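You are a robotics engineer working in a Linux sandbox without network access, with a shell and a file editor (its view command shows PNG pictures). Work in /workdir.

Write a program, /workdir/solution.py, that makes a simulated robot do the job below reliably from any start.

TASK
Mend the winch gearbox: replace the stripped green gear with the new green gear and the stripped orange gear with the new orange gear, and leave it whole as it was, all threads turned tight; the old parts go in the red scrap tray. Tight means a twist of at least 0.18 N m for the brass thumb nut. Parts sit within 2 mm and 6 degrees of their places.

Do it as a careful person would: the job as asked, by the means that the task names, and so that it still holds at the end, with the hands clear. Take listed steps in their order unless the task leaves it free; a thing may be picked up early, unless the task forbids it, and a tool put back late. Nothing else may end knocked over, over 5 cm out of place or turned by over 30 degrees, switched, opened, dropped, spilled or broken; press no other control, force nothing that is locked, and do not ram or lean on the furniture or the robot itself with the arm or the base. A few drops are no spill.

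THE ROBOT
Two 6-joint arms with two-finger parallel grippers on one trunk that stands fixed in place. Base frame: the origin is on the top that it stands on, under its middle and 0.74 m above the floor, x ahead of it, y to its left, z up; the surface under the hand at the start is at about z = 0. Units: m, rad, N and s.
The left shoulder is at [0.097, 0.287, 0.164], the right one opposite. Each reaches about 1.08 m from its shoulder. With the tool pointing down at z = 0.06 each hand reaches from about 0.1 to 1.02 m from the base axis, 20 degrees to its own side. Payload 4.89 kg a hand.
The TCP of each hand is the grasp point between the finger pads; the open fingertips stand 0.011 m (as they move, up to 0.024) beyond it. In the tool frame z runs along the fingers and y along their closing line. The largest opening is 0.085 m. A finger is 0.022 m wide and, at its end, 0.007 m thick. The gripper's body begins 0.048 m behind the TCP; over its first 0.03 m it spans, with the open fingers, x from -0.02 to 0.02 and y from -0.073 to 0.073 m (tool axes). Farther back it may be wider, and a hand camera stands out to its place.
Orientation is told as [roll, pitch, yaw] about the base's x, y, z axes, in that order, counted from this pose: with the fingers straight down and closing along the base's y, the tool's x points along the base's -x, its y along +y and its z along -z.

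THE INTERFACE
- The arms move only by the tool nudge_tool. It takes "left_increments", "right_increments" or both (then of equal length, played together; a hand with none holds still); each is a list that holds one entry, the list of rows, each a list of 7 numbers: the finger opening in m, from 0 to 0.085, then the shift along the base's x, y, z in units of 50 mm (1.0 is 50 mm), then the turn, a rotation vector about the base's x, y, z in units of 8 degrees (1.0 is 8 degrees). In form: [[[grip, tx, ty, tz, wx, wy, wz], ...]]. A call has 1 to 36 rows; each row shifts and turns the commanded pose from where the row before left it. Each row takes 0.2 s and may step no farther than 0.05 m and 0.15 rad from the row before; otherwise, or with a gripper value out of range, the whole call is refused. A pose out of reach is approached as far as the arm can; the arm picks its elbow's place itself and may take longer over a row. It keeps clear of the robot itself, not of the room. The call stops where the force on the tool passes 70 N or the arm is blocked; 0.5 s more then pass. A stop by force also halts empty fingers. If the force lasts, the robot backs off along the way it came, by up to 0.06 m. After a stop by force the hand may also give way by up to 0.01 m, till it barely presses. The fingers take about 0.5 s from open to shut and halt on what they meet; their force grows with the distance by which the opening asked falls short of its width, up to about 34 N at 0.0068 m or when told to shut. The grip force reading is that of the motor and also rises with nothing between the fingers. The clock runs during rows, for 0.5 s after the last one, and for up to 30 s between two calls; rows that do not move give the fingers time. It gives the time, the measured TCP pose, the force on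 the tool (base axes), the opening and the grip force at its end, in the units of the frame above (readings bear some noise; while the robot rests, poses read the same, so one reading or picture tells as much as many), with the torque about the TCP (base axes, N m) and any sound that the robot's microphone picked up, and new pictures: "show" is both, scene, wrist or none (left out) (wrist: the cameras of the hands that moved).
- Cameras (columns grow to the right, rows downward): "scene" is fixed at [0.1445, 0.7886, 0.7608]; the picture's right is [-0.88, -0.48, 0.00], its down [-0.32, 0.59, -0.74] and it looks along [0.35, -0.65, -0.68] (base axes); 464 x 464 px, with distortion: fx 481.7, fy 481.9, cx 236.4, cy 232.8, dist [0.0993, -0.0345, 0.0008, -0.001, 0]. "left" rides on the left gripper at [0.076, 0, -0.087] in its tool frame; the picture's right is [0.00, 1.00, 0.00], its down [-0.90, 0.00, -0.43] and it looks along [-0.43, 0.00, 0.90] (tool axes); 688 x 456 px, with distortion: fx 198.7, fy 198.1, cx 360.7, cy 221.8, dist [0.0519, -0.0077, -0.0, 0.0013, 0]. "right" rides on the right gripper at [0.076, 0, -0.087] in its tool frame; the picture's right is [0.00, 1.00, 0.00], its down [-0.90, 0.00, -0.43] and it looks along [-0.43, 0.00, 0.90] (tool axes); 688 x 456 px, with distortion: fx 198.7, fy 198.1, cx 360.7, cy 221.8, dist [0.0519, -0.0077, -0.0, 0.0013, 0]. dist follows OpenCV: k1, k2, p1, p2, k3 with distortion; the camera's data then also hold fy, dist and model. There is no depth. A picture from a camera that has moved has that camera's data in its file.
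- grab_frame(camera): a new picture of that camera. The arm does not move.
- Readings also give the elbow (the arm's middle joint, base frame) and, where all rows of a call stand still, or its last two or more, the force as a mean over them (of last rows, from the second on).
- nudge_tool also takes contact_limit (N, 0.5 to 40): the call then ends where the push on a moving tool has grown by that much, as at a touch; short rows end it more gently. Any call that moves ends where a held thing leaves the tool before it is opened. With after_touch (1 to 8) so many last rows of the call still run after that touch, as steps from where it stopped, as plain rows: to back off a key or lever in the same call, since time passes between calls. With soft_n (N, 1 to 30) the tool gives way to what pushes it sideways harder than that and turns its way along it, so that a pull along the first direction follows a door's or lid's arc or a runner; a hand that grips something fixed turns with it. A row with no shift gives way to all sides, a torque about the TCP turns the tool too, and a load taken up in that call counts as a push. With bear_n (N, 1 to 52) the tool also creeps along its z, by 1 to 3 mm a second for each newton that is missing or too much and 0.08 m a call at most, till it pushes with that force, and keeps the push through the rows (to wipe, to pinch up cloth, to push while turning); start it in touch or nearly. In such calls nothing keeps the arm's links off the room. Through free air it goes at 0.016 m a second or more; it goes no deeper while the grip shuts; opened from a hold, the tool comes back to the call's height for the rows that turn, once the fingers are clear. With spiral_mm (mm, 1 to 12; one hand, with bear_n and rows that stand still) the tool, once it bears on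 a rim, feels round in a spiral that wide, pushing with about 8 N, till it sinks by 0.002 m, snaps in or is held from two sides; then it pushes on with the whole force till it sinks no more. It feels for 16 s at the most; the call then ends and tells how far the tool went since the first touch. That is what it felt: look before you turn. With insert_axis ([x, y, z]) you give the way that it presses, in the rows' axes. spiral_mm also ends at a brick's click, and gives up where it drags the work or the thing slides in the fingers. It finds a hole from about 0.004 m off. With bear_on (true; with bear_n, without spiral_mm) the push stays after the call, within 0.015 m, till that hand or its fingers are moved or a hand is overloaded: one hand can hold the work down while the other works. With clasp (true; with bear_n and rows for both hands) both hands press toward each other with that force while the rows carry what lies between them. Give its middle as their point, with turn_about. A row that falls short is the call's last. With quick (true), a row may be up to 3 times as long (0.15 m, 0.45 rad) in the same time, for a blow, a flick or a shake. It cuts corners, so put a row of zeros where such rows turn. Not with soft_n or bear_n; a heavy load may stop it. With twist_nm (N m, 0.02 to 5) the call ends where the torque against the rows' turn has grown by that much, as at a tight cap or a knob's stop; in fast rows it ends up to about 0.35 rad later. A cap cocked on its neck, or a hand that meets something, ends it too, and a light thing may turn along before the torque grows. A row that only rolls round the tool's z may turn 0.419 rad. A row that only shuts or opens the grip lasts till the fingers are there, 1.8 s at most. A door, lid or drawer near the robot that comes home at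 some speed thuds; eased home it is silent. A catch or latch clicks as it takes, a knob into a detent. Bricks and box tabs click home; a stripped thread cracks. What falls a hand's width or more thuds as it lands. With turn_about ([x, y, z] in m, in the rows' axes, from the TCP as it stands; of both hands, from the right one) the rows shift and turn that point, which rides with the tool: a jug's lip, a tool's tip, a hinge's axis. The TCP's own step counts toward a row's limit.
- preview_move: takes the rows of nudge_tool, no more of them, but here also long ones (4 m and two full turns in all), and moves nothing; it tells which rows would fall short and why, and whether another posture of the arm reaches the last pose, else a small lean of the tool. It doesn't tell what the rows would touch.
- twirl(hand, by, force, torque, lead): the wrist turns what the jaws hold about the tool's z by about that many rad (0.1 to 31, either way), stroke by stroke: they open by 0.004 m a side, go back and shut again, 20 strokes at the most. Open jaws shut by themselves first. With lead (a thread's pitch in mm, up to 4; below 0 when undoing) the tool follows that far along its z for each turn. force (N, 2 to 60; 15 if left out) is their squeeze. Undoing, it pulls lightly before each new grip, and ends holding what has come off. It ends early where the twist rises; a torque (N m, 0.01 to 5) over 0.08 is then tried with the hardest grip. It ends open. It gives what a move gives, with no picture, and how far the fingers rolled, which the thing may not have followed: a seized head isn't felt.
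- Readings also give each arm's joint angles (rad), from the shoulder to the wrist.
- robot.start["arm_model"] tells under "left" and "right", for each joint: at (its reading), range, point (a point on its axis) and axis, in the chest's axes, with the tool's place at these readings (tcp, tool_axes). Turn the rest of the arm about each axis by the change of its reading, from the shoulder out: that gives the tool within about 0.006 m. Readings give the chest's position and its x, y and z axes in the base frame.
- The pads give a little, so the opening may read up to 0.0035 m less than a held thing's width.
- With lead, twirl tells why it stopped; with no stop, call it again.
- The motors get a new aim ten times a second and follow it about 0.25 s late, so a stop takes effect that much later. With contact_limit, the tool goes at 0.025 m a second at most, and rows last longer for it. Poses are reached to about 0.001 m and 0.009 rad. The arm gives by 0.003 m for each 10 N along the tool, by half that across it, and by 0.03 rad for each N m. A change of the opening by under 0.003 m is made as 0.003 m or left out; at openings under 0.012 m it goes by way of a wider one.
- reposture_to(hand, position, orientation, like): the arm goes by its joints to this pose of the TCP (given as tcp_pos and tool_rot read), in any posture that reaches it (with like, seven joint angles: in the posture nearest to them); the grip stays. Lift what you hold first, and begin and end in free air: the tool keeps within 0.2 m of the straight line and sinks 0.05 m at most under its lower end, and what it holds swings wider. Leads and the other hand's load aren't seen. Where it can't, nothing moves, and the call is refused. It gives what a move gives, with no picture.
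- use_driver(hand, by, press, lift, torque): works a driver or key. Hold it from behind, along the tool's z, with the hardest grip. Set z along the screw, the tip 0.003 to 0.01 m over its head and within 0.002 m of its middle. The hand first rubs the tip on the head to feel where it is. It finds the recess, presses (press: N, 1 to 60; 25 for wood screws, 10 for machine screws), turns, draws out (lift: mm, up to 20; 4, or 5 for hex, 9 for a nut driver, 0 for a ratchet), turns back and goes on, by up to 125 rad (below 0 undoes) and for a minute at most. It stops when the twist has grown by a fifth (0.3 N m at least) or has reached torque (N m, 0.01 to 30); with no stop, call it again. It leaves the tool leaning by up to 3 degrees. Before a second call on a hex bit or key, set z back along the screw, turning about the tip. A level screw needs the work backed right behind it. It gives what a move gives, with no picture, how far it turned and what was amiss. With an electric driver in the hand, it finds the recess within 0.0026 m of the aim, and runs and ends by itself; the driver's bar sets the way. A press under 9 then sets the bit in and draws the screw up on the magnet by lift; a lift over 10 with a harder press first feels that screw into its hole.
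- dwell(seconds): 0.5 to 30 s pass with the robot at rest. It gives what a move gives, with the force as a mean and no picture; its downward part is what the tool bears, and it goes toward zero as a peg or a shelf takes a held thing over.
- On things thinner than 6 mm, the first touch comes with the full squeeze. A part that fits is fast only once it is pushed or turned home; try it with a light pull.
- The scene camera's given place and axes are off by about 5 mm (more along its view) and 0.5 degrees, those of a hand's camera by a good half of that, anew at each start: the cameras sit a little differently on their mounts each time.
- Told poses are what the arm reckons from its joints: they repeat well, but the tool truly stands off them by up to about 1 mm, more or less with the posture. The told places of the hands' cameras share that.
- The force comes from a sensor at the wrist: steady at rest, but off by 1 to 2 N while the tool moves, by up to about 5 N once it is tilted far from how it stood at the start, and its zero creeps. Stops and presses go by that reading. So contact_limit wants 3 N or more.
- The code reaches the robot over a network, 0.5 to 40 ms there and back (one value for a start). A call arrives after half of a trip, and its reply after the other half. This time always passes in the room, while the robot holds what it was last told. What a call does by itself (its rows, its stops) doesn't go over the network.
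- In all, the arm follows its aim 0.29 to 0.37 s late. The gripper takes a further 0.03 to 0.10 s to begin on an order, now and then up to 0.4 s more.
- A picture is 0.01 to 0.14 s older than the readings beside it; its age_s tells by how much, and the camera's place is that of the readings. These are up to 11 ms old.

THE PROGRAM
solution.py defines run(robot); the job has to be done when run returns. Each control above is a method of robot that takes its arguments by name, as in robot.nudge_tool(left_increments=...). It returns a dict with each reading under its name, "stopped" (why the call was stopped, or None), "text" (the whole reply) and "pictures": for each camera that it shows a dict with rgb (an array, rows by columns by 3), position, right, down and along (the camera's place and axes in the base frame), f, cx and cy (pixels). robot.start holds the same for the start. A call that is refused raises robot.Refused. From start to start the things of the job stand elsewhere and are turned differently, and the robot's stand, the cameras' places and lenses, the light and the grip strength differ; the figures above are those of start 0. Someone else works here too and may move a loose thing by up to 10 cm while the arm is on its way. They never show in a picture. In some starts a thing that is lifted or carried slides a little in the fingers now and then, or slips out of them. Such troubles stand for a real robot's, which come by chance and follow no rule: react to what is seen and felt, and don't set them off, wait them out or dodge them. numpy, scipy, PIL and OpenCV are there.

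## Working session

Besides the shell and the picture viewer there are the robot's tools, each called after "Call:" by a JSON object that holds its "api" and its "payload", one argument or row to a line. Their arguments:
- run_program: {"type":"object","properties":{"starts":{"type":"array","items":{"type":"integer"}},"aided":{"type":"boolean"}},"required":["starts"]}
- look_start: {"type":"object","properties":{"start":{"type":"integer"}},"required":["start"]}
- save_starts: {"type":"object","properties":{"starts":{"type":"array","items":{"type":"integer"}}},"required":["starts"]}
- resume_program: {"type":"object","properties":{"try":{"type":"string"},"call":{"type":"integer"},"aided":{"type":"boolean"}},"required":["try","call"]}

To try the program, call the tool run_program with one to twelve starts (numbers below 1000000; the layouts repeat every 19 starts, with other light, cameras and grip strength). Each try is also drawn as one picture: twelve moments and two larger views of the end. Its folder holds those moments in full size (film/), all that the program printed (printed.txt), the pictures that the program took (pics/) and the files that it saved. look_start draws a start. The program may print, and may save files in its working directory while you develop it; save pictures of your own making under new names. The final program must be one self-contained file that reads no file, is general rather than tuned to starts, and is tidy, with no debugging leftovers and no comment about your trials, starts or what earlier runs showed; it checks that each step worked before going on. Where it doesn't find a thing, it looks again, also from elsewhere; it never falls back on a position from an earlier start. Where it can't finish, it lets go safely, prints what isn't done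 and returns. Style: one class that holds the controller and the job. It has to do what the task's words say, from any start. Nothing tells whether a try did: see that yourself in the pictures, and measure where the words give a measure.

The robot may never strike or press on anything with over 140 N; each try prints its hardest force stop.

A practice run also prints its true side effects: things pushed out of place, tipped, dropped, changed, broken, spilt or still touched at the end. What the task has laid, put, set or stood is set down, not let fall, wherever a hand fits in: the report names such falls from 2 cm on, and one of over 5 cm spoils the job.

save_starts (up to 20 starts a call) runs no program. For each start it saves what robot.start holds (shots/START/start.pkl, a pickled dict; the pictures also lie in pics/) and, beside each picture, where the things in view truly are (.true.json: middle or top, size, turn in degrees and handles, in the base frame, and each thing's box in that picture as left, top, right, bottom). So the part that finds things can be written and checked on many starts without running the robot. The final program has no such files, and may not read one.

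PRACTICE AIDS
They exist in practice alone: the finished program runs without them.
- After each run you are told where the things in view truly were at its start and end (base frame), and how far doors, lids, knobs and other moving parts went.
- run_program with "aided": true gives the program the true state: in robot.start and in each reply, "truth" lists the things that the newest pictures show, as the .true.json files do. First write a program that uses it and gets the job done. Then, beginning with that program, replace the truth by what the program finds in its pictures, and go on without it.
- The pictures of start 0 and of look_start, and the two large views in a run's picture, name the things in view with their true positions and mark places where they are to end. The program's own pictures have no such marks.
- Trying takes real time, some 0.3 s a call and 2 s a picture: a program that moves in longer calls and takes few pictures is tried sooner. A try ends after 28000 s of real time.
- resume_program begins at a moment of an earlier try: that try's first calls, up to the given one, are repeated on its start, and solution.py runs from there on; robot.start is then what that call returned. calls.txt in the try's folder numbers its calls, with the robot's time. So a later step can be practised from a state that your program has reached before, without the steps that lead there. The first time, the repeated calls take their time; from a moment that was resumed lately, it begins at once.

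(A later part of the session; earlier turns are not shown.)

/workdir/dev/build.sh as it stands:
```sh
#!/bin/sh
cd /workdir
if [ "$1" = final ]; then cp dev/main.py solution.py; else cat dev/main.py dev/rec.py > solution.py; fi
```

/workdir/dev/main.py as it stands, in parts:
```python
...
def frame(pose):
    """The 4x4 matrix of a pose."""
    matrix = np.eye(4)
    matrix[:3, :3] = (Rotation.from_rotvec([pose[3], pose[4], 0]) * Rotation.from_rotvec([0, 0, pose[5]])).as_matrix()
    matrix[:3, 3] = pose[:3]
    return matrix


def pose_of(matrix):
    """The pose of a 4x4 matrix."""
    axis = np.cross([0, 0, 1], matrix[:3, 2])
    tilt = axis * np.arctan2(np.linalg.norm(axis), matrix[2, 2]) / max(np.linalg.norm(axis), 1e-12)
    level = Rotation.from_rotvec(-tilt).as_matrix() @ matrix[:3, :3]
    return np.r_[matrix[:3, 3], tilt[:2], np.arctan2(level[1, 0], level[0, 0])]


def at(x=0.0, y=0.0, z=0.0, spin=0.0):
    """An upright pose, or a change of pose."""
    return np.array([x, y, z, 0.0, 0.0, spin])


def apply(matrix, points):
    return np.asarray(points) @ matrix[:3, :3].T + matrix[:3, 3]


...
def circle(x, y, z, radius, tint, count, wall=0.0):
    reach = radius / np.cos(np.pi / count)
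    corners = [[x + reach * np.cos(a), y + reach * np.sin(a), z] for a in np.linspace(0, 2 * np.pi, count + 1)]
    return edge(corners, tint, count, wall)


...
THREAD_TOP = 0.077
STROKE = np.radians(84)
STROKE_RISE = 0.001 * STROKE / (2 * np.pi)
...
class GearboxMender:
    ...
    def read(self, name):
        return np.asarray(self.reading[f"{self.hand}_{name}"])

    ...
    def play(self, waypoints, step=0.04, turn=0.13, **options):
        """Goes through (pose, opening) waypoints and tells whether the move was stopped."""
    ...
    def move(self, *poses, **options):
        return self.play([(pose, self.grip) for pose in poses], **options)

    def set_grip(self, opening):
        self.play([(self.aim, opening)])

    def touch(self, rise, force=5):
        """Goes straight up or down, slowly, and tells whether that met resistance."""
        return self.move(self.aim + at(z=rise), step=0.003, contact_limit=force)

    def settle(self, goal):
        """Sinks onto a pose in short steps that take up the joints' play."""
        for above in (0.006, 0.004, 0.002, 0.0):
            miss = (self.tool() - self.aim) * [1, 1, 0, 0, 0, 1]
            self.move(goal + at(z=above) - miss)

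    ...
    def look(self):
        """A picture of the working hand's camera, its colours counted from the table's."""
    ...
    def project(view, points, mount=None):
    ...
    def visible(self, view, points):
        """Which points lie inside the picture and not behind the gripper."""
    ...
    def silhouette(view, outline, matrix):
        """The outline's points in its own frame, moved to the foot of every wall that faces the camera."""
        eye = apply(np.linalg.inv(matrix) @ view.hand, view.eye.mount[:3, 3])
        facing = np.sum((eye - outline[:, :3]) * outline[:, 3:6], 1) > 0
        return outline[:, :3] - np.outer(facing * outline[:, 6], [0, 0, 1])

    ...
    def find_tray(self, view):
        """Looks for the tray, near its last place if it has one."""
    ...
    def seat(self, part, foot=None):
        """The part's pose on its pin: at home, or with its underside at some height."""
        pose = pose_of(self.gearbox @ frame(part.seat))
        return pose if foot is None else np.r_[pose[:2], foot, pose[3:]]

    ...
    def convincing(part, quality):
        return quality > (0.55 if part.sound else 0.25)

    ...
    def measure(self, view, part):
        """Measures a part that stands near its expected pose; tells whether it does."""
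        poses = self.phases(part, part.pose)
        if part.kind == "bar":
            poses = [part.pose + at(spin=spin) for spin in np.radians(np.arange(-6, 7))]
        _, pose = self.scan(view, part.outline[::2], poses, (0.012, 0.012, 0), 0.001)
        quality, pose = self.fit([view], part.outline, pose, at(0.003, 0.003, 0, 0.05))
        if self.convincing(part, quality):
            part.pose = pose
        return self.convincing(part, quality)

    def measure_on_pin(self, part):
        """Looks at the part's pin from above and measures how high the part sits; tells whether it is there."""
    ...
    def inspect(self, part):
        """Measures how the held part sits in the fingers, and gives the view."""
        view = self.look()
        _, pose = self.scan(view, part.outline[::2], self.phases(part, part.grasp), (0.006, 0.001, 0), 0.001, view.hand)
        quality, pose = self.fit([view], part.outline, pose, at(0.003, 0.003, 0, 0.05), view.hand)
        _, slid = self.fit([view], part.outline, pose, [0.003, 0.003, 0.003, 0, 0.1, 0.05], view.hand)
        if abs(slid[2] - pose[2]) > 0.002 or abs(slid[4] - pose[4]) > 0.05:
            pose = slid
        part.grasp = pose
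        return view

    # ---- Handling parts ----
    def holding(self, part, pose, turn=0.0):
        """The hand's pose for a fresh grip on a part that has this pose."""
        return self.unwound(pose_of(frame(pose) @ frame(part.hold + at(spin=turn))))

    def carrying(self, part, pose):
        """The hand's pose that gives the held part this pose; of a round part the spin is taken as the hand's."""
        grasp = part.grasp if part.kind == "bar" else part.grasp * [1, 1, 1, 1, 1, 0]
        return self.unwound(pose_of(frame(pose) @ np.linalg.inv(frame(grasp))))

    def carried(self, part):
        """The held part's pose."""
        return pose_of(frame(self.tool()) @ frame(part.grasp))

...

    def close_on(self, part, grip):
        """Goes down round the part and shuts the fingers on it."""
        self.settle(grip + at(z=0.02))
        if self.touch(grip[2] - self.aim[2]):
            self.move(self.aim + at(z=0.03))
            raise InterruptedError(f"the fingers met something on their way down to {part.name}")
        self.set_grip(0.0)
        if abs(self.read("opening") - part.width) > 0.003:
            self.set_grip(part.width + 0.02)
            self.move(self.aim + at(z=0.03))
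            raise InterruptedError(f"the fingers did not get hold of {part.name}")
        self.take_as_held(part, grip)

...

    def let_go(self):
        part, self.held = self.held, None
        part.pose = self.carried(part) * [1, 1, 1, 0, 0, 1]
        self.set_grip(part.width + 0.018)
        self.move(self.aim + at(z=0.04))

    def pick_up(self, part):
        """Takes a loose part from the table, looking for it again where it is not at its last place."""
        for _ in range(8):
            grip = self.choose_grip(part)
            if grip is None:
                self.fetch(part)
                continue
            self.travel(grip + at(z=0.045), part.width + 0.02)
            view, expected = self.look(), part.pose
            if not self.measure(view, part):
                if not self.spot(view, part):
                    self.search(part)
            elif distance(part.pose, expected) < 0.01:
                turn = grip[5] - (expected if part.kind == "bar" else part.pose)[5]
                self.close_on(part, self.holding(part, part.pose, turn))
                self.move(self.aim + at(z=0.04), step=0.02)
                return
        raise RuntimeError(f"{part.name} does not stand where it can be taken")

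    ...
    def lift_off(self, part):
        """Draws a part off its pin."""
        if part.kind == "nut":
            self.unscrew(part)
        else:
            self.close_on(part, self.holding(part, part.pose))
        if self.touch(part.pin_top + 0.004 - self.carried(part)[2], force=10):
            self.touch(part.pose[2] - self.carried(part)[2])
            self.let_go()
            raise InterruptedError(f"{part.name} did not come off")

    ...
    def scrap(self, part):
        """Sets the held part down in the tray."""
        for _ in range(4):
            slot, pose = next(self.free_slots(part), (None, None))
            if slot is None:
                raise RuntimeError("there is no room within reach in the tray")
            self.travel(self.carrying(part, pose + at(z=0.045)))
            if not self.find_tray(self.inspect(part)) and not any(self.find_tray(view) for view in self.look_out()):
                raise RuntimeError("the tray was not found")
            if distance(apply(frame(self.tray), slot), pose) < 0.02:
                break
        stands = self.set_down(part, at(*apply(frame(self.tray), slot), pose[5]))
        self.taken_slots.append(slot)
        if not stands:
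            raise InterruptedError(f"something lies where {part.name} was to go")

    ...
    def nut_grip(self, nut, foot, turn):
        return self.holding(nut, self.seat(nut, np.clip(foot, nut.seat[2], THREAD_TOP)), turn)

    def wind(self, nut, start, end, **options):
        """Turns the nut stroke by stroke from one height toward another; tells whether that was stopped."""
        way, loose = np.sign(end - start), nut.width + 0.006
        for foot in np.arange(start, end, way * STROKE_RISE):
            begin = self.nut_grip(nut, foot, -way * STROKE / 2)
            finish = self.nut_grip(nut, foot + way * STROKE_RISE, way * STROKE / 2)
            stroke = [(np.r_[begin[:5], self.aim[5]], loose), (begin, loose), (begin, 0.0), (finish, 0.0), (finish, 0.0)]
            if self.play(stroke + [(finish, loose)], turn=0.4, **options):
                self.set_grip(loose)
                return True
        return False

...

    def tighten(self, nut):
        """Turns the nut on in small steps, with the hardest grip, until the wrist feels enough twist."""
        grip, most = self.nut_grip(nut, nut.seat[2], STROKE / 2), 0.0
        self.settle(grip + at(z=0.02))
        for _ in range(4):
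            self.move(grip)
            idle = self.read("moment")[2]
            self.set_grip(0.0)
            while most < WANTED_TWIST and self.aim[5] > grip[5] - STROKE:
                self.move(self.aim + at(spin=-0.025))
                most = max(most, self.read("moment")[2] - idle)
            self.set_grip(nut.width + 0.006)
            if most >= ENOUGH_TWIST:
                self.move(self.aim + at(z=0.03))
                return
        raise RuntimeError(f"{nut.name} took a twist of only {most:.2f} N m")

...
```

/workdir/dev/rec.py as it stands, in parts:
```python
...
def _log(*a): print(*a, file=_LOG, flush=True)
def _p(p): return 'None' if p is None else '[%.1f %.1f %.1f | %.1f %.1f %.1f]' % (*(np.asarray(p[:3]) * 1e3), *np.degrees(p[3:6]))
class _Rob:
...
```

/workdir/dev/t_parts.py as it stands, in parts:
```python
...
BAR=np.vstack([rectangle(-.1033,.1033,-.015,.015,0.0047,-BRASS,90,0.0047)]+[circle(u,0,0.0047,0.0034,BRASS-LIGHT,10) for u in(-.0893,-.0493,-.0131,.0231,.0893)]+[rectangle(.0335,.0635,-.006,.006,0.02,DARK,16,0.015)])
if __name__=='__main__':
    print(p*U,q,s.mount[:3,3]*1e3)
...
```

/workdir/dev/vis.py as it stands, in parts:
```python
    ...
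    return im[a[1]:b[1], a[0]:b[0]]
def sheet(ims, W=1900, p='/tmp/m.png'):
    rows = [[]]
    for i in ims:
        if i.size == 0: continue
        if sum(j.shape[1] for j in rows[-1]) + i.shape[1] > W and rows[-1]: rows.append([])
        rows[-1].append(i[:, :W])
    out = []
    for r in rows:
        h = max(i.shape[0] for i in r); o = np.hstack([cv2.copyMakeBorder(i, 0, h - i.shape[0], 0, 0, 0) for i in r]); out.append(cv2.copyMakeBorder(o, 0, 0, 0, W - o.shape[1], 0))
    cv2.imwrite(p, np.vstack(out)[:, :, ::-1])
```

```bash
cd /workdir; ls runs/013_start0 | head -8; grep -v '^  #' runs/013_start0/log.txt | cut -c1-150 | sed -n '1,330p'
```

```text
calls.txt
film
film.png
log.txt
pics
printed.txt
solution.py
v001.pkl
> survey (call 0)
      T bearing bar [0.33, 0.084, 0.076] -90.0 0 [0.066, 0.086]
      T green gear [0.217, 0.138, 0.017] -49.0 0 [0.0, 0.034]
      T orange gear [0.426, 0.102, 0.013] 177.0 0 [0.0, 0.025]
      T blue gear [0.33, 0.035, 0.057] -90.0 0 [0.049, 0.065]
      T brass thumb nut [0.33, 0.174, 0.078] -90.0 0 [0.071, 0.086]
      T brass thumb nut [0.33, -0.005, 0.078] -90.0 0 [0.071, 0.086]
      T stripped green gear [0.332, 0.108, 0.048] -90.0 0 [0.031, 0.065]
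      T stripped orange gear [0.332, 0.072, 0.053] -90.0 0 [0.04, 0.065]
      T red scrap tray inside [0.31, -0.2, 0.004] -90.0 None None
      T gearbox leaflet [0.611, 0.098, 0.133] -94.0 0 [0.0, 0.265]
    VIEW 1
      scan n36 1.00 [510.0 100.0 0.0 | 0.0 0.0 -4.0] cpu 0.6
      fit n36 0.88 [517.9 102.8 0.0 | 0.0 0.0 -4.1]
      scan n24 1.00 [320.0 80.0 0.0 | 0.0 0.0 90.0] cpu 0.5
      scan n138 0.94 [329.0 86.0 0.0 | 0.0 0.0 90.0] cpu 0.0
      fit n276 0.89 [330.0 83.2 0.0 | 0.0 0.0 90.0]
> calibrate  (call 6)
      T red scrap tray [0.31, -0.2, 0.015] -90.0 0 [0.0, 0.03]
    VIEW 2
    VIEW 3
    VIEW 4
    VIEW 5
    VIEW 6
      fit n276 0.87 [330.3 83.7 0.0 | 0.0 0.0 89.5]
      fit n276 0.85 [329.6 84.5 0.0 | 0.0 0.0 89.9]
      scan n36 1.00 [510.0 100.0 0.0 | 0.0 0.0 -4.0] cpu 0.6
      fit n36 0.94 [516.6 105.0 0.0 | 0.0 0.0 -4.3]
> find_tray  (call 21)
      scan n48 1.00 [312.0 -200.0 0.0 | 0.0 0.0 90.0] cpu 2.5
      fit n48 0.44 [310.6 -197.8 0.0 | 0.0 0.0 90.1]
> spot  the new green gear (call 21)
< spot True [216.0 136.0 0.0 | 0.0 0.0 0.0]
> spot  the new orange gear (call 21)
< spot True [424.0 100.0 0.0 | 0.0 0.0 0.0]
> transfer the first nut lay_aside (call 21)
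> measure_on_pin the first nut (call 21)
    VIEW 7
      scan n26 0.77 [329.6 173.8 70.5 | 0.0 0.0 -90.1] cpu 0.0
      fit n52 0.77 [329.6 173.8 69.8 | 0.0 0.0 -90.1]
< measure_on_pin True [329.6 173.8 69.8 | 0.0 0.0 -90.1]
> lift_off the first nut (call 24)
> unscrew the first nut (call 24)
> lay_aside the first nut (call 68)
> inspect the first nut (call 68)
      T brass thumb nut [0.33, 0.174, 0.095] -6.0 0 [0.087, 0.102]
    VIEW 8
      scan n26 1.00 [-1.0 0.0 -26.5 | 0.0 0.0 0.0] cpu 0.0
      fit n52 0.94 [-0.9 -0.0 -26.5 | 0.0 0.0 -0.0]
      fit n52 0.90 [-0.8 -0.0 -26.3 | 0.0 -1.2 -0.0]
< inspect  [-0.9 -0.0 -26.5 | 0.0 0.0 -0.0]
> set_down the first nut [330.0 240.0 0.0 | 0.0 0.0 -90.1] (call 71)
> let_go (call 73)
      T brass thumb nut [0.331, 0.239, 0.008] -6.0 0 [0.0, 0.015]
      T brass thumb nut [0.33, -0.005, 0.078] -90.0 0 [0.071, 0.086]
    VIEW 9
> measure  the first nut (call 77)
      scan n26 1.00 [330.3 238.6 0.0 | 0.0 0.0 -90.3] cpu 0.0
      fit n52 0.90 [330.5 239.0 0.0 | 0.0 0.0 -90.3]
< measure True [330.5 239.0 0.0 | 0.0 0.0 -90.3]
> transfer the second nut lay_aside (call 77)
> measure_on_pin the second nut (call 77)
    VIEW 10
      scan n26 0.82 [329.5 -4.8 70.5 | 0.0 0.0 -90.1] cpu 0.0
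      fit n52 0.85 [329.5 -4.8 71.0 | 0.0 0.0 -90.1]
< measure_on_pin True [329.5 -4.8 71.0 | 0.0 0.0 -90.1]
> lift_off the second nut (call 80)
> unscrew the second nut (call 80)
> lay_aside the second nut (call 119)
> inspect the second nut (call 119)
      T brass thumb nut [0.33, -0.005, 0.095] -58.0 0 [0.088, 0.103]
    VIEW 11
      scan n26 0.99 [0.0 0.0 -26.5 | 0.0 0.0 0.0] cpu 0.0
      fit n52 0.92 [-0.6 0.1 -26.5 | 0.0 0.0 0.0]
      fit n52 0.88 [-1.2 0.1 -25.9 | 0.0 1.0 0.0]
< inspect  [-0.6 0.1 -26.5 | 0.0 0.0 0.0]
> set_down the second nut [410.0 -70.0 0.0 | 0.0 0.0 -90.1] (call 122)
> let_go (call 124)
      T brass thumb nut [0.331, 0.239, 0.008] -6.0 0 [0.0, 0.015]
      T brass thumb nut [0.41, -0.07, 0.008] -58.0 0 [0.0, 0.015]
    VIEW 12
> measure  the second nut (call 128)
      scan n26 1.00 [409.7 -70.4 0.0 | 0.0 0.0 -89.8] cpu 0.0
      fit n52 0.94 [409.7 -69.7 0.0 | 0.0 0.0 -89.8]
< measure True [409.7 -69.7 0.0 | 0.0 0.0 -89.8]
> transfer the bearing bar lay_aside (call 128)
> measure_on_pin the bearing bar (call 128)
    VIEW 13
      scan n80 0.92 [329.6 84.5 67.0 | 0.0 0.0 89.9] cpu 0.0
      fit n160 0.76 [329.6 84.5 66.0 | 0.0 0.0 89.9]
< measure_on_pin True [329.6 84.5 66.0 | 0.0 0.0 89.9]
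> lift_off the bearing bar (call 131)
> close_on the bearing bar [329.6 132.3 97.5 | 0.0 0.0 89.9] (call 131)
> lay_aside the bearing bar (call 138)
> inspect the bearing bar (call 138)
      T bearing bar [0.329, 0.085, 0.098] -90.0 0 [0.088, 0.109]
    VIEW 14
      scan n80 0.91 [-46.8 0.0 -31.5 | 0.0 0.0 -0.0] cpu 0.0
      fit n160 0.89 [-47.1 0.1 -31.5 | 0.0 0.0 0.1]
      fit n160 0.92 [-47.0 0.1 -31.5 | 0.0 0.2 0.1]
< inspect  [-47.1 0.1 -31.5 | 0.0 0.0 0.1]
> set_down the bearing bar [210.0 -20.0 0.0 | 0.0 0.0 89.9] (call 141)
> let_go (call 143)
      T bearing bar [0.21, -0.022, 0.01] -90.0 0 [0.0, 0.02]
    VIEW 15
> measure  the bearing bar (call 147)
      scan n80 0.99 [209.6 -22.0 0.0 | 0.0 0.0 90.0] cpu 0.1
      fit n160 0.91 [209.8 -20.9 0.0 | 0.0 0.0 89.9]
< measure True [209.8 -20.9 0.0 | 0.0 0.0 89.9]
> transfer the blue gear lay_aside (call 147)
> measure_on_pin the blue gear (call 147)
    VIEW 16
      scan n126 0.90 [329.5 35.2 48.5 | 0.0 0.0 -82.6] cpu 0.0
      fit n252 0.81 [329.5 35.2 48.1 | 0.0 0.0 -82.7]
< measure_on_pin True [329.5 35.2 48.1 | 0.0 0.0 -90.1]
> lift_off the blue gear (call 150)
> close_on the blue gear [329.5 35.2 80.6 | 0.0 0.0 -90.1] (call 150)
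> lay_aside the blue gear (call 157)
> inspect the blue gear (call 157)
      T blue gear [0.329, 0.035, 0.086] -90.0 0 [0.078, 0.094]
    VIEW 17
      scan n126 0.93 [0.0 0.0 -32.5 | 0.0 0.0 7.5] cpu 0.0
      fit n252 0.75 [-0.2 -0.1 -32.5 | 0.0 0.0 7.9]
      fit n252 0.78 [-0.5 -0.1 -32.1 | 0.0 0.4 7.9]
< inspect  [-0.2 -0.1 -32.5 | 0.0 0.0 7.9]
> set_down the blue gear [440.0 20.0 0.0 | 0.0 0.0 -90.1] (call 160)
> let_go (call 162)
      T blue gear [0.441, 0.02, 0.008] -90.0 0 [0.0, 0.016]
    VIEW 18
> measure  the blue gear (call 166)
      scan n126 0.96 [440.3 19.9 0.0 | 0.0 0.0 -82.5] cpu 0.1
      fit n252 0.91 [440.3 20.1 0.0 | 0.0 0.0 -82.6]
< measure True [440.3 20.1 0.0 | 0.0 0.0 -82.6]
> transfer the stripped orange gear scrap (call 166)
> measure_on_pin the stripped orange gear (call 166)
    VIEW 19
      scan n126 0.51 [329.5 71.4 39.0 | 0.0 0.0 -82.6] cpu 0.0
      fit n252 0.54 [329.5 71.4 38.9 | 0.0 0.0 -82.6]
< measure_on_pin True [329.5 71.4 38.9 | 0.0 0.0 -90.1]
> lift_off the stripped orange gear (call 169)
> close_on the stripped orange gear [329.5 71.4 80.4 | 0.0 0.0 -90.1] (call 169)
> scrap the stripped orange gear (call 176)
> inspect the stripped orange gear (call 178)
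      T stripped orange gear [0.293, -0.152, 0.062] -90.0 0 [0.049, 0.074]
    VIEW 20
      scan n126 0.08 [5.0 0.0 -41.5 | 0.0 0.0 10.0] cpu 0.0
      fit n252 0.17 [4.1 1.0 -41.5 | 0.0 0.0 13.0]
      fit n252 0.19 [3.5 1.2 -41.7 | 0.0 1.3 13.8]
< inspect  [4.1 1.0 -41.5 | 0.0 0.0 13.0]
> find_tray  (call 180)
      scan n48 0.99 [310.6 -197.8 0.0 | 0.0 0.0 90.1] cpu 0.1
      fit n48 0.71 [307.7 -202.2 0.0 | 0.0 0.0 89.5]
> set_down the stripped orange gear [287.6 -156.5 4.0 | 0.0 0.0 -90.1] (call 180)
> let_go (call 182)
> transfer the stripped green gear scrap (call 184)
> measure_on_pin the stripped green gear (call 184)
      T stripped orange gear [0.29, -0.152, 0.017] -90.0 0 [0.004, 0.029]
    VIEW 21
      scan n126 0.43 [329.6 107.6 30.5 | 0.0 0.0 -82.6] cpu 0.0
      fit n252 0.56 [329.6 107.6 29.8 | 0.0 0.0 -82.3]
< measure_on_pin True [329.6 107.6 29.8 | 0.0 0.0 -90.1]
> lift_off the stripped green gear (call 187)
> close_on the stripped green gear [329.6 107.6 72.3 | 0.0 0.0 -90.1] (call 187)
> scrap the stripped green gear (call 194)
> inspect the stripped green gear (call 196)
      T stripped green gear [0.331, -0.203, 0.067] -90.0 0 [0.05, 0.084]
    VIEW 22
      scan n126 0.62 [-2.0 1.0 -42.5 | 0.0 0.0 10.0] cpu 0.0
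      fit n252 0.37 [-3.2 0.3 -42.5 | 0.0 0.0 8.5]
      fit n252 0.41 [-3.3 -0.2 -45.7 | 0.0 4.7 7.1]
< inspect  [-3.3 -0.2 -45.7 | 0.0 4.7 7.1]
> find_tray  (call 198)
      scan n48 1.00 [307.7 -194.2 0.0 | 0.0 0.0 89.5] cpu 0.1
      fit n48 0.63 [311.1 -200.4 0.0 | 0.0 0.0 89.9]
> set_down the stripped green gear [331.6 -200.5 4.0 | 0.0 0.0 -90.1] (call 198)
> let_go (call 200)
> transfer the new green gear fit_on (call 202)
> pick_up the new green gear (call 202)
      T stripped green gear [0.336, -0.201, 0.021] -90.0 0 [0.004, 0.038]
    VIEW 23
> measure  the new green gear (call 206)
      scan n126 0.88 [216.0 138.0 0.0 | 0.0 0.0 2.5] cpu 0.1
      fit n252 0.85 [216.3 137.8 0.0 | 0.0 0.0 3.3]
< measure True [216.3 137.8 0.0 | 0.0 0.0 3.3]
> close_on the new green gear [216.3 137.8 42.5 | 0.0 0.0 -90.1] (call 206)
> fit_on the new green gear (call 213)
> inspect the new green gear (call 214)
      T green gear [0.33, 0.107, 0.101] -47.0 0 [0.084, 0.118]
    VIEW 24
      scan n126 0.64 [-1.0 0.0 -42.5 | 0.0 0.0 95.8] cpu 0.0
      fit n252 0.66 [-0.1 -0.3 -42.5 | 0.0 0.0 94.8]
      fit n252 0.71 [0.3 -0.3 -42.9 | 0.0 -0.7 94.8]
< inspect  [-0.1 -0.3 -42.5 | 0.0 0.0 94.8]
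> slide_down the new green gear 0.031 (call 220)
> let_go (call 221)
> measure_on_pin the new green gear (call 223)
      T green gear [0.33, 0.108, 0.048] -47.0 0 [0.031, 0.065]
    VIEW 25
      scan n126 0.70 [329.6 107.6 30.5 | 0.0 0.0 -85.1] cpu 0.0
      fit n252 0.75 [329.6 107.6 29.5 | 0.0 0.0 -84.1]
< measure_on_pin True [329.6 107.6 29.5 | 0.0 0.0 -90.1]
> transfer the new orange gear fit_on (call 226)
> pick_up the new orange gear (call 226)
    VIEW 26
> measure  the new orange gear (call 230)
      scan n126 0.89 [425.0 103.0 0.0 | 0.0 0.0 5.0] cpu 0.1
      fit n252 0.88 [425.2 102.2 0.0 | 0.0 0.0 4.7]
< measure True [425.2 102.2 0.0 | 0.0 0.0 4.7]
> close_on the new orange gear [425.2 102.2 41.5 | 0.0 0.0 -90.1] (call 230)
> fit_on the new orange gear (call 237)
> inspect the new orange gear (call 238)
      T orange gear [0.33, 0.072, 0.097] 178.0 0 [0.084, 0.109]
    VIEW 27
      scan n126 0.75 [-2.0 0.0 -41.5 | 0.0 0.0 94.8] cpu 0.0
      fit n252 0.76 [-0.6 -0.1 -41.5 | 0.0 0.0 95.6]
      fit n252 0.74 [-0.4 -0.1 -41.8 | 0.0 -0.1 95.7]
< inspect  [-0.6 -0.1 -41.5 | 0.0 0.0 95.6]
> slide_down the new orange gear 0.04 (call 244)
> let_go (call 247)
> measure_on_pin the new orange gear (call 249)
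      T green gear [0.33, 0.108, 0.048] -48.0 0 [0.031, 0.065]
      T orange gear [0.33, 0.072, 0.053] 178.0 0 [0.04, 0.065]
    VIEW 28
      scan n126 0.80 [329.5 71.4 39.0 | 0.0 0.0 -85.1] cpu 0.0
      fit n252 0.82 [329.5 71.4 39.0 | 0.0 0.0 -85.0]
< measure_on_pin True [329.5 71.4 39.0 | 0.0 0.0 -90.1]
> transfer the blue gear fit_on (call 252)
> pick_up the blue gear (call 252)
    VIEW 29
> measure  the blue gear (call 256)
      scan n126 0.96 [440.3 20.1 0.0 | 0.0 0.0 -82.6] cpu 0.1
      fit n252 0.88 [440.5 20.0 0.0 | 0.0 0.0 -82.4]
< measure True [440.5 20.0 0.0 | 0.0 0.0 -82.4]
> close_on the blue gear [440.5 20.0 32.5 | 0.0 0.0 -90.1] (call 256)
> fit_on the blue gear (call 263)
> inspect the blue gear (call 264)
      T blue gear [0.33, 0.036, 0.092] -90.0 0 [0.084, 0.101]
    VIEW 30
      scan n126 0.93 [0.0 0.0 -32.5 | 0.0 0.0 7.6] cpu 0.0
      fit n252 0.83 [-0.2 -0.2 -32.5 | 0.0 0.0 7.4]
      fit n252 0.81 [0.1 -0.2 -33.1 | 0.0 0.1 7.4]
< inspect  [-0.2 -0.2 -32.5 | 0.0 0.0 7.4]
> slide_down the blue gear 0.049 (call 270)
> let_go (call 271)
> measure_on_pin the blue gear (call 273)
      T blue gear [0.33, 0.035, 0.057] -90.0 0 [0.049, 0.065]
    VIEW 31
      scan n126 0.84 [329.5 35.2 48.5 | 0.0 0.0 -82.6] cpu 0.0
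      fit n252 0.85 [329.5 35.2 48.0 | 0.0 0.0 -82.9]
< measure_on_pin True [329.5 35.2 48.0 | 0.0 0.0 -90.1]
> transfer the bearing bar fit_on (call 276)
> pick_up the bearing bar (call 276)
    VIEW 32
> measure  the bearing bar (call 280)
      scan n80 1.00 [209.8 -21.9 0.0 | 0.0 0.0 89.9] cpu 0.1
      fit n160 0.92 [209.9 -21.2 0.0 | 0.0 0.0 89.8]
< measure True [209.9 -21.2 0.0 | 0.0 0.0 89.8]
> close_on the bearing bar [210.0 26.6 31.5 | 0.0 0.0 89.8] (call 280)
> fit_on the bearing bar (call 287)
> inspect the bearing bar (call 288)
      T bearing bar [0.33, 0.083, 0.104] -90.0 0 [0.094, 0.114]
    VIEW 33
      scan n80 0.92 [-48.8 0.0 -31.5 | 0.0 0.0 0.0] cpu 0.0
      fit n160 0.83 [-48.3 0.1 -31.5 | 0.0 0.0 0.2]
      fit n160 0.89 [-48.2 0.1 -31.8 | 0.0 0.5 0.2]
< inspect  [-48.3 0.1 -31.5 | 0.0 0.0 0.2]
> slide_down the bearing bar 0.066 (call 294)
> let_go (call 295)
> measure_on_pin the bearing bar (call 297)
      T bearing bar [0.33, 0.084, 0.076] -90.0 0 [0.066, 0.086]
    VIEW 34
      scan n80 0.96 [329.6 84.5 66.0 | 0.0 0.0 89.9] cpu 0.0
      fit n160 0.59 [329.6 84.5 65.2 | 0.0 0.0 89.9]
< measure_on_pin True [329.6 84.5 65.2 | 0.0 0.0 89.9]
> transfer the first nut fit_on (call 300)
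> pick_up the first nut (call 300)
    VIEW 35
> measure  the first nut (call 304)
      scan n26 0.99 [330.5 238.0 0.0 | 0.0 0.0 -90.3] cpu 0.0
      fit n52 0.90 [330.2 238.4 0.0 | 0.0 0.0 -90.3]
< measure True [330.2 238.4 0.0 | 0.0 0.0 -90.3]
> close_on the first nut [330.2 238.4 26.5 | 0.0 0.0 -90.1] (call 304)
> fit_on the first nut (call 311)
> inspect the first nut (call 312)
      T brass thumb nut [0.33, 0.174, 0.102] 37.0 2 [0.094, 0.11]
    VIEW 36
      scan n26 1.00 [-1.0 0.0 -26.5 | 0.0 0.0 -0.2] cpu 0.0
      fit n52 0.92 [-0.8 0.0 -26.5 | 0.0 0.0 -0.2]
      fit n52 0.92 [-1.0 0.0 -26.1 | 0.0 -0.1 -0.2]
< inspect  [-0.8 0.0 -26.5 | 0.0 0.0 -0.2]
> slide_down the first nut 0.077 (call 318)
> screw_on the first nut (call 319)
> measure_on_pin the first nut (call 324)
      T brass thumb nut [0.33, 0.174, 0.084] -46.0 0 [0.077, 0.092]
      T brass thumb nut [0.41, -0.07, 0.008] -58.0 0 [0.0, 0.015]
    VIEW 37
      scan n26 0.91 [329.6 173.8 75.5 | 0.0 0.0 -90.1] cpu 0.0
      fit n52 0.85 [329.6 173.8 76.0 | 0.0 0.0 -90.1]
< measure_on_pin True [329.6 173.8 76.0 | 0.0 0.0 -90.1]
<! screw_on InterruptedError('the first nut did not run down its thread')
<! fit_on InterruptedError('the first nut did not run down its thread')
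> measure_on_pin the first nut (call 327)
    VIEW 38
      scan n26 0.93 [329.6 173.8 77.5 | 0.0 0.0 -90.1] cpu 0.0
      fit n52 0.81 [329.6 173.8 76.5 | 0.0 0.0 -90.1]
< measure_on_pin True [329.6 173.8 76.5 | 0.0 0.0 -90.1]
> lift_off the first nut (call 330)
> unscrew the first nut (call 330)
> fit_on the first nut (call 345)
> inspect the first nut (call 346)
      T brass thumb nut [0.33, 0.174, 0.102] -141.0 0 [0.094, 0.11]
    VIEW 39
      scan n26 1.00 [-1.0 0.0 -26.5 | 0.0 0.0 0.0] cpu 0.0
      fit n52 0.94 [-0.4 0.0 -26.5 | 0.0 0.0 -0.0]
      fit n52 0.94 [-0.7 0.0 -26.1 | 0.0 -0.2 0.0]
< inspect  [-0.4 0.0 -26.5 | 0.0 0.0 -0.0]
> slide_down the first nut 0.077 (call 352)
> screw_on the first nut (call 353)
> measure_on_pin the first nut (call 358)
      T brass thumb nut [0.33, 0.174, 0.084] 126.0 0 [0.077, 0.092]
      T brass thumb nut [0.41, -0.07, 0.008] -58.0 0 [0.0, 0.015]
    VIEW 40
      scan n26 0.97 [329.6 173.8 77.5 | 0.0 0.0 -90.1] cpu 0.0
      fit n52 0.79 [329.6 173.8 76.2 | 0.0 0.0 -90.1]
< measure_on_pin True [329.6 173.8 76.2 | 0.0 0.0 -90.1]
<! screw_on InterruptedError('the first nut did not run down its thread')
<! fit_on InterruptedError('the first nut did not run down its thread')
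> measure_on_pin the first nut (call 361)
    VIEW 41
      scan n26 0.94 [329.6 173.8 77.5 | 0.0 0.0 -90.1] cpu 0.0
```

```bash
cd /workdir; grep -E '^  #(3[0-9]|6[0-8]|31[2-9]|32[0-4]|35[2-8]) ' runs/013_start0/log.txt | cut -c1-260; grep -n 'tighten' runs/013_start0/log.txt
```

```text
  #30 t=53.9 l n10  [329.4 174.6 97.4 | 0.1 0.0 -48.2] F [-0.5, -0.8, 0.5] Mz 0.02 op 0.0308 0.0  
  #31 t=57.7 l n12  [329.7 174.0 97.5 | 0.0 -0.1 -48.1] F [-0.3, -0.3, 0.4] Mz 0.0 op 0.0313 0.2  
  #32 t=61.6 l n12  [329.8 173.8 97.6 | 0.2 0.1 -48.1] F [0.1, 0.3, 0.0] Mz 0.03 op 0.0313 0.0  
  #33 t=65.9 l n12  [329.8 173.7 97.5 | 0.1 0.0 -47.9] F [-0.1, 0.0, 0.4] Mz 0.02 op 0.0308 0.0  
  #34 t=69.8 l n12  [329.7 173.9 97.3 | 0.0 0.0 -48.1] F [-0.5, -0.2, 0.9] Mz 0.03 op 0.0316 0.2  
  #35 t=73.6 l n12  [329.8 173.8 97.4 | 0.0 0.1 -48.1] F [-0.4, -0.4, -0.2] Mz 0.02 op 0.0313 0.0  
  #36 t=77.9 l n12  [328.9 173.9 97.6 | 0.0 0.1 -48.2] F [-0.3, -0.4, -0.1] Mz 0.0 op 0.0313 0.1  
  #37 t=81.8 l n12  [329.6 173.8 97.7 | 0.4 0.1 -48.1] F [-0.1, -0.6, 0.2] Mz 0.02 op 0.0308 0.0  
  #38 t=85.6 l n12  [329.7 173.8 98.7 | 0.1 0.0 -48.2] F [-0.1, 0.1, 0.3] Mz 0.0 op 0.0313 0.1  
  #39 t=89.5 l n12  [329.6 173.9 98.8 | 0.0 0.0 -48.1] F [0.1, -0.6, 0.1] Mz 0.03 op 0.0313 0.1  
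  #60 t=172.4 l n12  [329.6 173.3 103.5 | 0.3 -0.2 -48.3] F [-0.2, -1.2, 0.5] Mz 0.03 op 0.0308 0.0  
  #61 t=176.3 l n12  [329.7 174.0 103.9 | 0.3 -0.1 -47.9] F [-0.4, -0.6, 0.2] Mz 0.01 op 0.0308 0.0  
  #62 t=180.1 l n12  [329.8 174.0 103.8 | 0.3 -0.1 -47.9] F [0.6, -0.6, -0.1] Mz 0.01 op 0.0308 0.0  
  #63 t=184.0 l n12  [329.3 173.6 103.7 | 0.3 -0.1 -48.1] F [-0.2, -0.7, 0.5] Mz 0.0 op 0.0313 0.0  
  #64 t=188.3 l n12  [329.8 173.5 103.7 | 0.3 -0.2 -48.3] F [-0.1, -0.2, 0.4] Mz 0.02 op 0.0316 0.0  
  #65 t=192.2 l n12  [329.8 174.0 103.6 | 0.3 0.1 -48.3] F [-0.4, -0.9, 0.2] Mz 0.01 op 0.0308 0.2  
  #66 t=194.0 l n6  [329.8 174.0 103.5 | 0.2 0.0 -90.3] F [-0.3, -1.2, 0.5] Mz 0.0 op 0.0308 0.1  
  #67 t=195.1 l n1  [329.8 174.0 103.6 | 0.2 0.0 -90.3] F [-0.3, -1.0, 0.9] Mz 0.02 op 0.0257 33.6  
  #68 t=196.6 l n4 contac=10 [329.3 174.0 114.3 | 0.3 0.0 -90.3] F [-0.3, -0.9, 0.1] Mz 0.02 op 0.0257 33.4  
  #312 t=582.5 l n9  [329.9 173.9 120.7 | 0.3 0.2 -48.1] F [0.1, -0.1, 0.5] Mz 0.02 op 0.0257 33.6  
  #313 t=583.4 l n1  [329.7 174.0 120.6 | 0.3 0.2 -48.2] F [0.1, -0.3, 0.5] Mz 0.03 op 0.0257 33.7  
  #315 t=584.3 l n1  [330.0 173.1 118.5 | 0.3 0.2 -48.2] F [0.2, -0.2, 0.1] Mz 0.02 op 0.0257 33.6  
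  #316 t=585.1 l n1  [330.0 173.1 116.2 | 0.3 0.2 -48.2] F [0.5, -0.1, -0.1] Mz 0.03 op 0.0257 33.7  
  #317 t=586.0 l n1  [330.1 173.0 115.1 | 0.3 0.2 -47.6] F [0.2, 0.0, 0.3] Mz 0.02 op 0.0257 34.3  
  #318 t=586.9 l n1  [329.9 173.1 112.9 | 0.3 0.2 -48.2] F [-0.2, -0.1, 0.2] Mz 0.01 op 0.0257 34.0  
  #319 t=588.4 l n4 contac=6 [330.3 173.2 103.0 | 0.3 0.2 -48.2] F [-0.3, -0.3, 1.2] Mz 0.0 op 0.0257 34.2 STOP stopped in row 4 (left hand): the force on the tool changed by as much as was asked; the commanded pose now lies on the  
  #320 t=590.9 l n9 bear_n=5 [329.3 173.3 102.6 | -0.2 0.3 -132.2] F [-4.3, -1.1, 4.3] Mz 0.05 op 0.0252 33.6  
  #321 t=592.4 l n1  [329.3 173.3 102.6 | -0.2 0.3 -132.2] F [0.4, 0.1, 0.4] Mz 0.01 op 0.0313 0.1  
  #322 t=593.5 l n12 twist_=0.08 [330.2 173.8 101.4 | -0.4 -0.1 -121.2] F [0.3, -0.2, 0.1] Mz -0.03 op 0.0313 0.0 STOP stopped in row 4 (left hand): the torque grew by the amount asked; the commanded pose is now the measured one 
  #323 t=594.4 l n1  [330.2 173.8 101.4 | -0.4 -0.1 -122.8] F [0.5, 0.1, 0.6] Mz 0.02 op 0.0313 0.0  
  #324 t=595.3 l n1  [329.9 174.2 131.7 | -0.4 -0.1 -122.8] F [1.0, -0.4, -0.1] Mz -0.01 op 0.0313 0.0  
  #352 t=644.0 l n1  [329.9 173.3 111.8 | 0.1 0.1 -47.9] F [0.4, -0.7, -0.1] Mz 0.02 op 0.0252 33.8  
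  #353 t=645.7 l n4 contac=6 [329.6 173.7 103.2 | 0.1 0.1 -47.9] F [0.1, 0.2, 1.0] Mz 0.02 op 0.0252 33.4 STOP stopped in row 4 (left hand): the force on the tool changed by as much as was asked; the commanded pose now lies on the  
  #354 t=648.1 l n9 bear_n=5 [329.3 173.7 102.9 | 0.1 0.1 -131.9] F [-0.3, 0.3, 3.6] Mz 0.03 op 0.0252 34.1  
  #355 t=649.2 l n1  [329.3 173.9 102.0 | 0.1 0.1 -131.9] F [0.0, -0.3, 1.1] Mz 0.02 op 0.0313 0.1  
  #356 t=652.4 l n12 twist_=0.08 [329.5 174.0 102.1 | -0.1 -0.2 -58.4] F [-0.3, 0.2, 0.2] Mz 0.02 op 0.0252 33.4 STOP stopped in row 9 (left hand): the torque grew by the amount asked; the commanded pose is now the measured one 
  #357 t=653.4 l n1  [329.5 174.0 102.2 | -0.1 -0.2 -57.5] F [0.3, -0.5, 0.5] Mz 0.01 op 0.0313 0.0  
  #358 t=654.3 l n1  [329.3 173.9 132.2 | 0.0 -0.3 -57.5] F [0.4, 0.2, 0.1] Mz 0.0 op 0.0313 0.0  
900:> tighten the first nut (call 533)
```

```bash
cd /workdir; cat > dev/vw.py <<'EOF'
import sys,pickle,glob; sys.path.insert(0,'/workdir/dev')
from main import *
np.set_printoptions(precision=3,suppress=True,linewidth=200)
class Fake:
    Refused=Exception; start={}
def P(p): return 'None' if p is None else '[%.1f %.1f %.1f | %.1f %.1f %.1f]' % (*(np.asarray(p[:3]) * 1e3), *np.degrees(p[3:6]))
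def load(run,n):
    d=pickle.load(open(glob.glob('/workdir/runs/%s*/v%03d.pkl'%(run,n))[0],'rb'))
    m=GearboxMender(Fake()); m.hand=d['which']; m.gearbox,m.leaflet,m.tray=d['gearbox'],d['leaflet'],d['tray']
    eye=m.eyes[m.hand]=SimpleNamespace(mount=d['mount'],white=d['white'])
    for p in m.parts:
        p.pose,p.grasp=d['parts'].get(p.name,(None,None))
        if p.name==d['held']: m.held=p
    v=SimpleNamespace(raw=d['lens']['rgb'],rgb=cv2.GaussianBlur(d['lens']['rgb'].astype('f4'),(0,0),0.6)/d['white'],lens=d['lens'],hand=d['hand'],opening=d['opening'],eye=eye,truth=d['truth'],tag='%s/%d'%(run,n))
    return m,v
def draw(m,v,outline,matrix,z=3,pad=12):
    im=cv2.resize(v.raw,None,fx=z,fy=z,interpolation=cv2.INTER_CUBIC)
    Q=apply(matrix,m.silhouette(v,outline,matrix)); uv=m.project(v,Q); ok=m.visible(v,Q)
    for p,k in zip(uv,ok): cv2.circle(im,tuple(np.int32(((p+0.5)*z-0.5)*16)),14,(0,255,255) if k else (255,0,255),-1,cv2.LINE_AA,4)
    a=np.maximum((uv.min(0)-pad)*z,0).astype(int); b=((uv.max(0)+pad)*z).astype(int)
    return im[a[1]:b[1],a[0]:b[0]]
def crop(v,r=(0,0,688,456),z=1):
    im=cv2.resize(v.raw[r[1]:r[3],r[0]:r[2]],None,fx=z,fy=z,interpolation=cv2.INTER_CUBIC); cv2.putText(im,v.tag,(4,14),0,0.5,(255,255,0),1); return im
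def sheet(ims,W=1900,p='/tmp/m.png'):
    rows=[[]]
    for i in ims:
        if i.size==0: continue
        if sum(j.shape[1] for j in rows[-1])+i.shape[1]>W and rows[-1]: rows.append([])
        rows[-1].append(i[:,:W])
    out=[]; W=max(sum(i.shape[1] for i in r) for r in rows)
    for r in rows:
        h=max(i.shape[0] for i in r); o=np.hstack([cv2.copyMakeBorder(i,0,h-i.shape[0],0,0,0) for i in r]); out.append(cv2.copyMakeBorder(o,0,0,0,W-o.shape[1],0))
    cv2.imwrite(p,np.vstack(out)[:,:,::-1])
if __name__=='__main__':
    import argparse
    a=argparse.ArgumentParser(); a.add_argument('v',nargs='+'); a.add_argument('-z',type=float,default=0.9); a.add_argument('-r',default='0,0,688,456'); a=a.parse_args()
    ims=[]
    for s in a.v:
        run,ns=s.split(':')
        ims+=[crop(load(run,int(n))[1],list(map(int,a.r.split(','))),a.z) for n in ns.split(',')]
    sheet(ims)
EOF
python3 dev/vw.py 013:19,20,21,22,24,25 -z 3 -r 255,140,465,320
```

```text
(no output)
```

View /tmp/m.png

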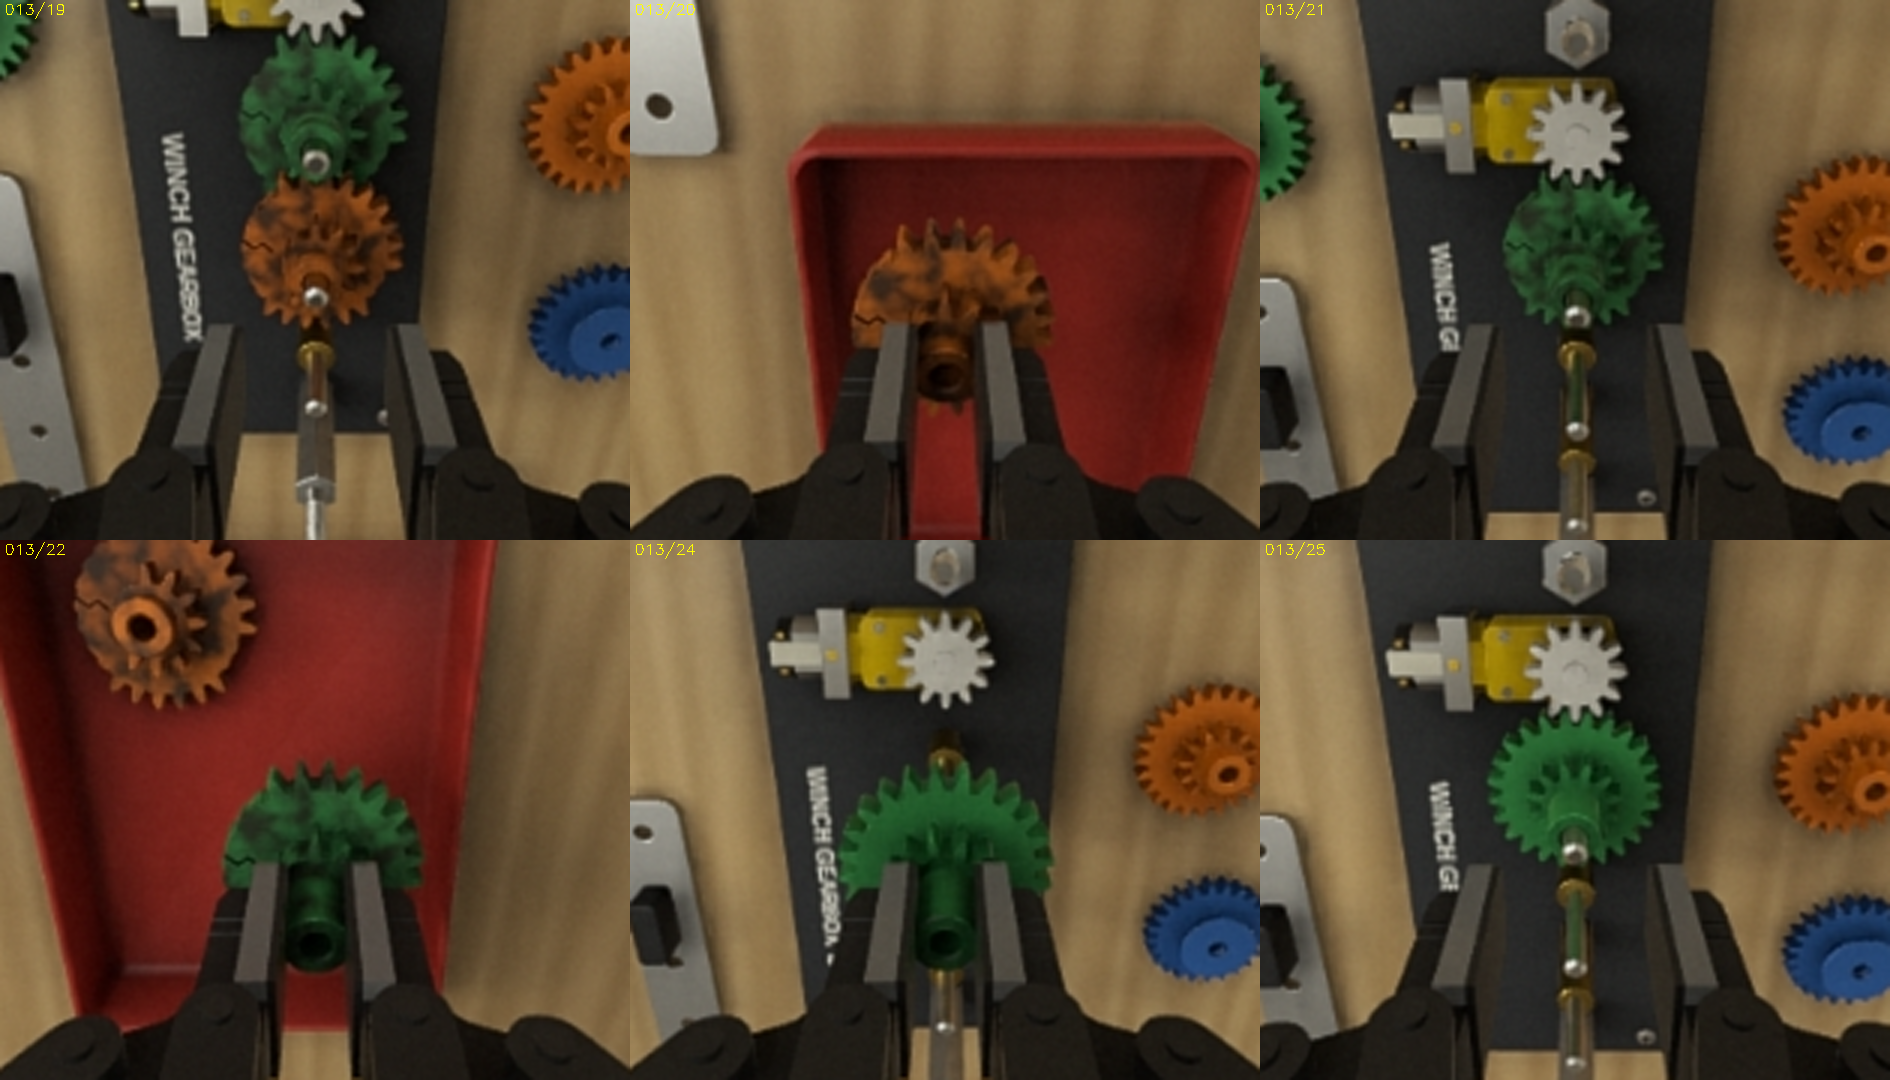

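```bash
cd /workdir; python3 - <<'E'
s=open('dev/main.py').read()
a=s.index('    def wind(self'); b=s.index('    def tighten(self')
s=s[:a]+'''    def wind(self, nut, start, end):
        """Turns the nut stroke by stroke from one height toward another; downward, only until it resists."""
        way, loose = np.sign(end - start), nut.width + 0.006
        squeeze = 0.0 if way > 0 else nut.width - 0.005
        idle = self.read("moment")[2]
        for foot in np.arange(start, end, way * STROKE_RISE):
            begin = self.nut_grip(nut, foot, -way * STROKE / 2)
            back = [(self.aim, loose), (np.r_[begin[:5], self.aim[5]], loose), (begin, loose), (begin, squeeze)]
            if self.play(back, turn=0.4) or self.move(self.aim + way * at(z=STROKE_RISE, spin=STROKE), turn=0.4):
                self.set_grip(loose)
                self.move(self.aim + at(z=0.03))
                raise InterruptedError(f"the fingers met something at {nut.name}")
            if way < 0 and self.read("moment")[2] - idle > 0.08:
                break
        self.set_grip(loose)

    def unscrew(self, nut):
        """Winds the nut to the end of its thread and takes hold of it."""
        self.go_round(nut, self.nut_grip(nut, nut.pose[2], 0))
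        self.wind(nut, nut.pose[2], THREAD_TOP + 0.0005)
        nut.pose = self.seat(nut, THREAD_TOP)
        grip = self.nut_grip(nut, THREAD_TOP, 0)
        self.move(grip)
        self.close_on(nut, grip)

    def screw_on(self, nut):
        """Starts the held nut on its thread, winds it down and tightens it."""
        self.move(self.carrying(nut, self.seat(nut, self.carried(nut)[2]) - at(spin=STROKE / 2)), turn=0.18, bear_n=5)
        self.held, nut.pose = None, self.seat(nut, THREAD_TOP)
        self.set_grip(nut.width + 0.006)
        self.wind(nut, THREAD_TOP - STROKE_RISE, nut.seat[2] - 0.001)
        self.move(self.aim + at(z=0.03))
        if not self.measure_on_pin(nut) or nut.pose[2] > nut.seat[2] + 0.0015:
            raise InterruptedError(f"{nut.name} did not run down its thread")
        self.tighten(nut)

'''+s[b:]
a=s.index('    def close_on(self'); b=s.index('    def let_go(self')
s=s[:a]+'''    def go_round(self, part, grip):
        """Lowers the open fingers to either side of the part."""
        self.settle(grip + at(z=0.02))
        if self.touch(grip[2] - self.aim[2]):
            self.move(self.aim + at(z=0.03))
            raise InterruptedError(f"the fingers met something on their way down to {part.name}")

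    def close_on(self, part, grip):
        self.set_grip(0.0)
        if abs(self.read("opening") - part.width) > 0.003:
            self.set_grip(part.width + 0.018)
            self.move(self.aim + at(z=0.03))
            raise InterruptedError(f"the fingers did not get hold of {part.name}")
        self.held, part.grasp = part, pose_of(np.linalg.inv(frame(grip)) @ frame(part.pose))

    def take(self, part, grip):
        self.go_round(part, grip)
        self.close_on(part, grip)

'''+s[b:]
s=s.replace("self.close_on(part, self.holding(part, part.pose, turn))","self.take(part, self.holding(part, part.pose, turn))")
s=s.replace("self.close_on(part, self.holding(part, part.pose))","self.take(part, self.holding(part, part.pose))")
s=s.replace("self.find_tray(self.inspect(part))","self.find_tray(self.look())")
s=s.replace('''        """Measures how the held part sits in the fingers, and gives the view."""''','''        """Measures how the held part sits in the fingers."""''')
s=s.replace('''        part.grasp = pose
        return view
''','''        if self.convincing(part, quality):
            part.grasp = pose
''')
open('dev/main.py','w').write(s)
E
dev/build.sh; python3 -c "import solution"
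```

```text
(no output)
```

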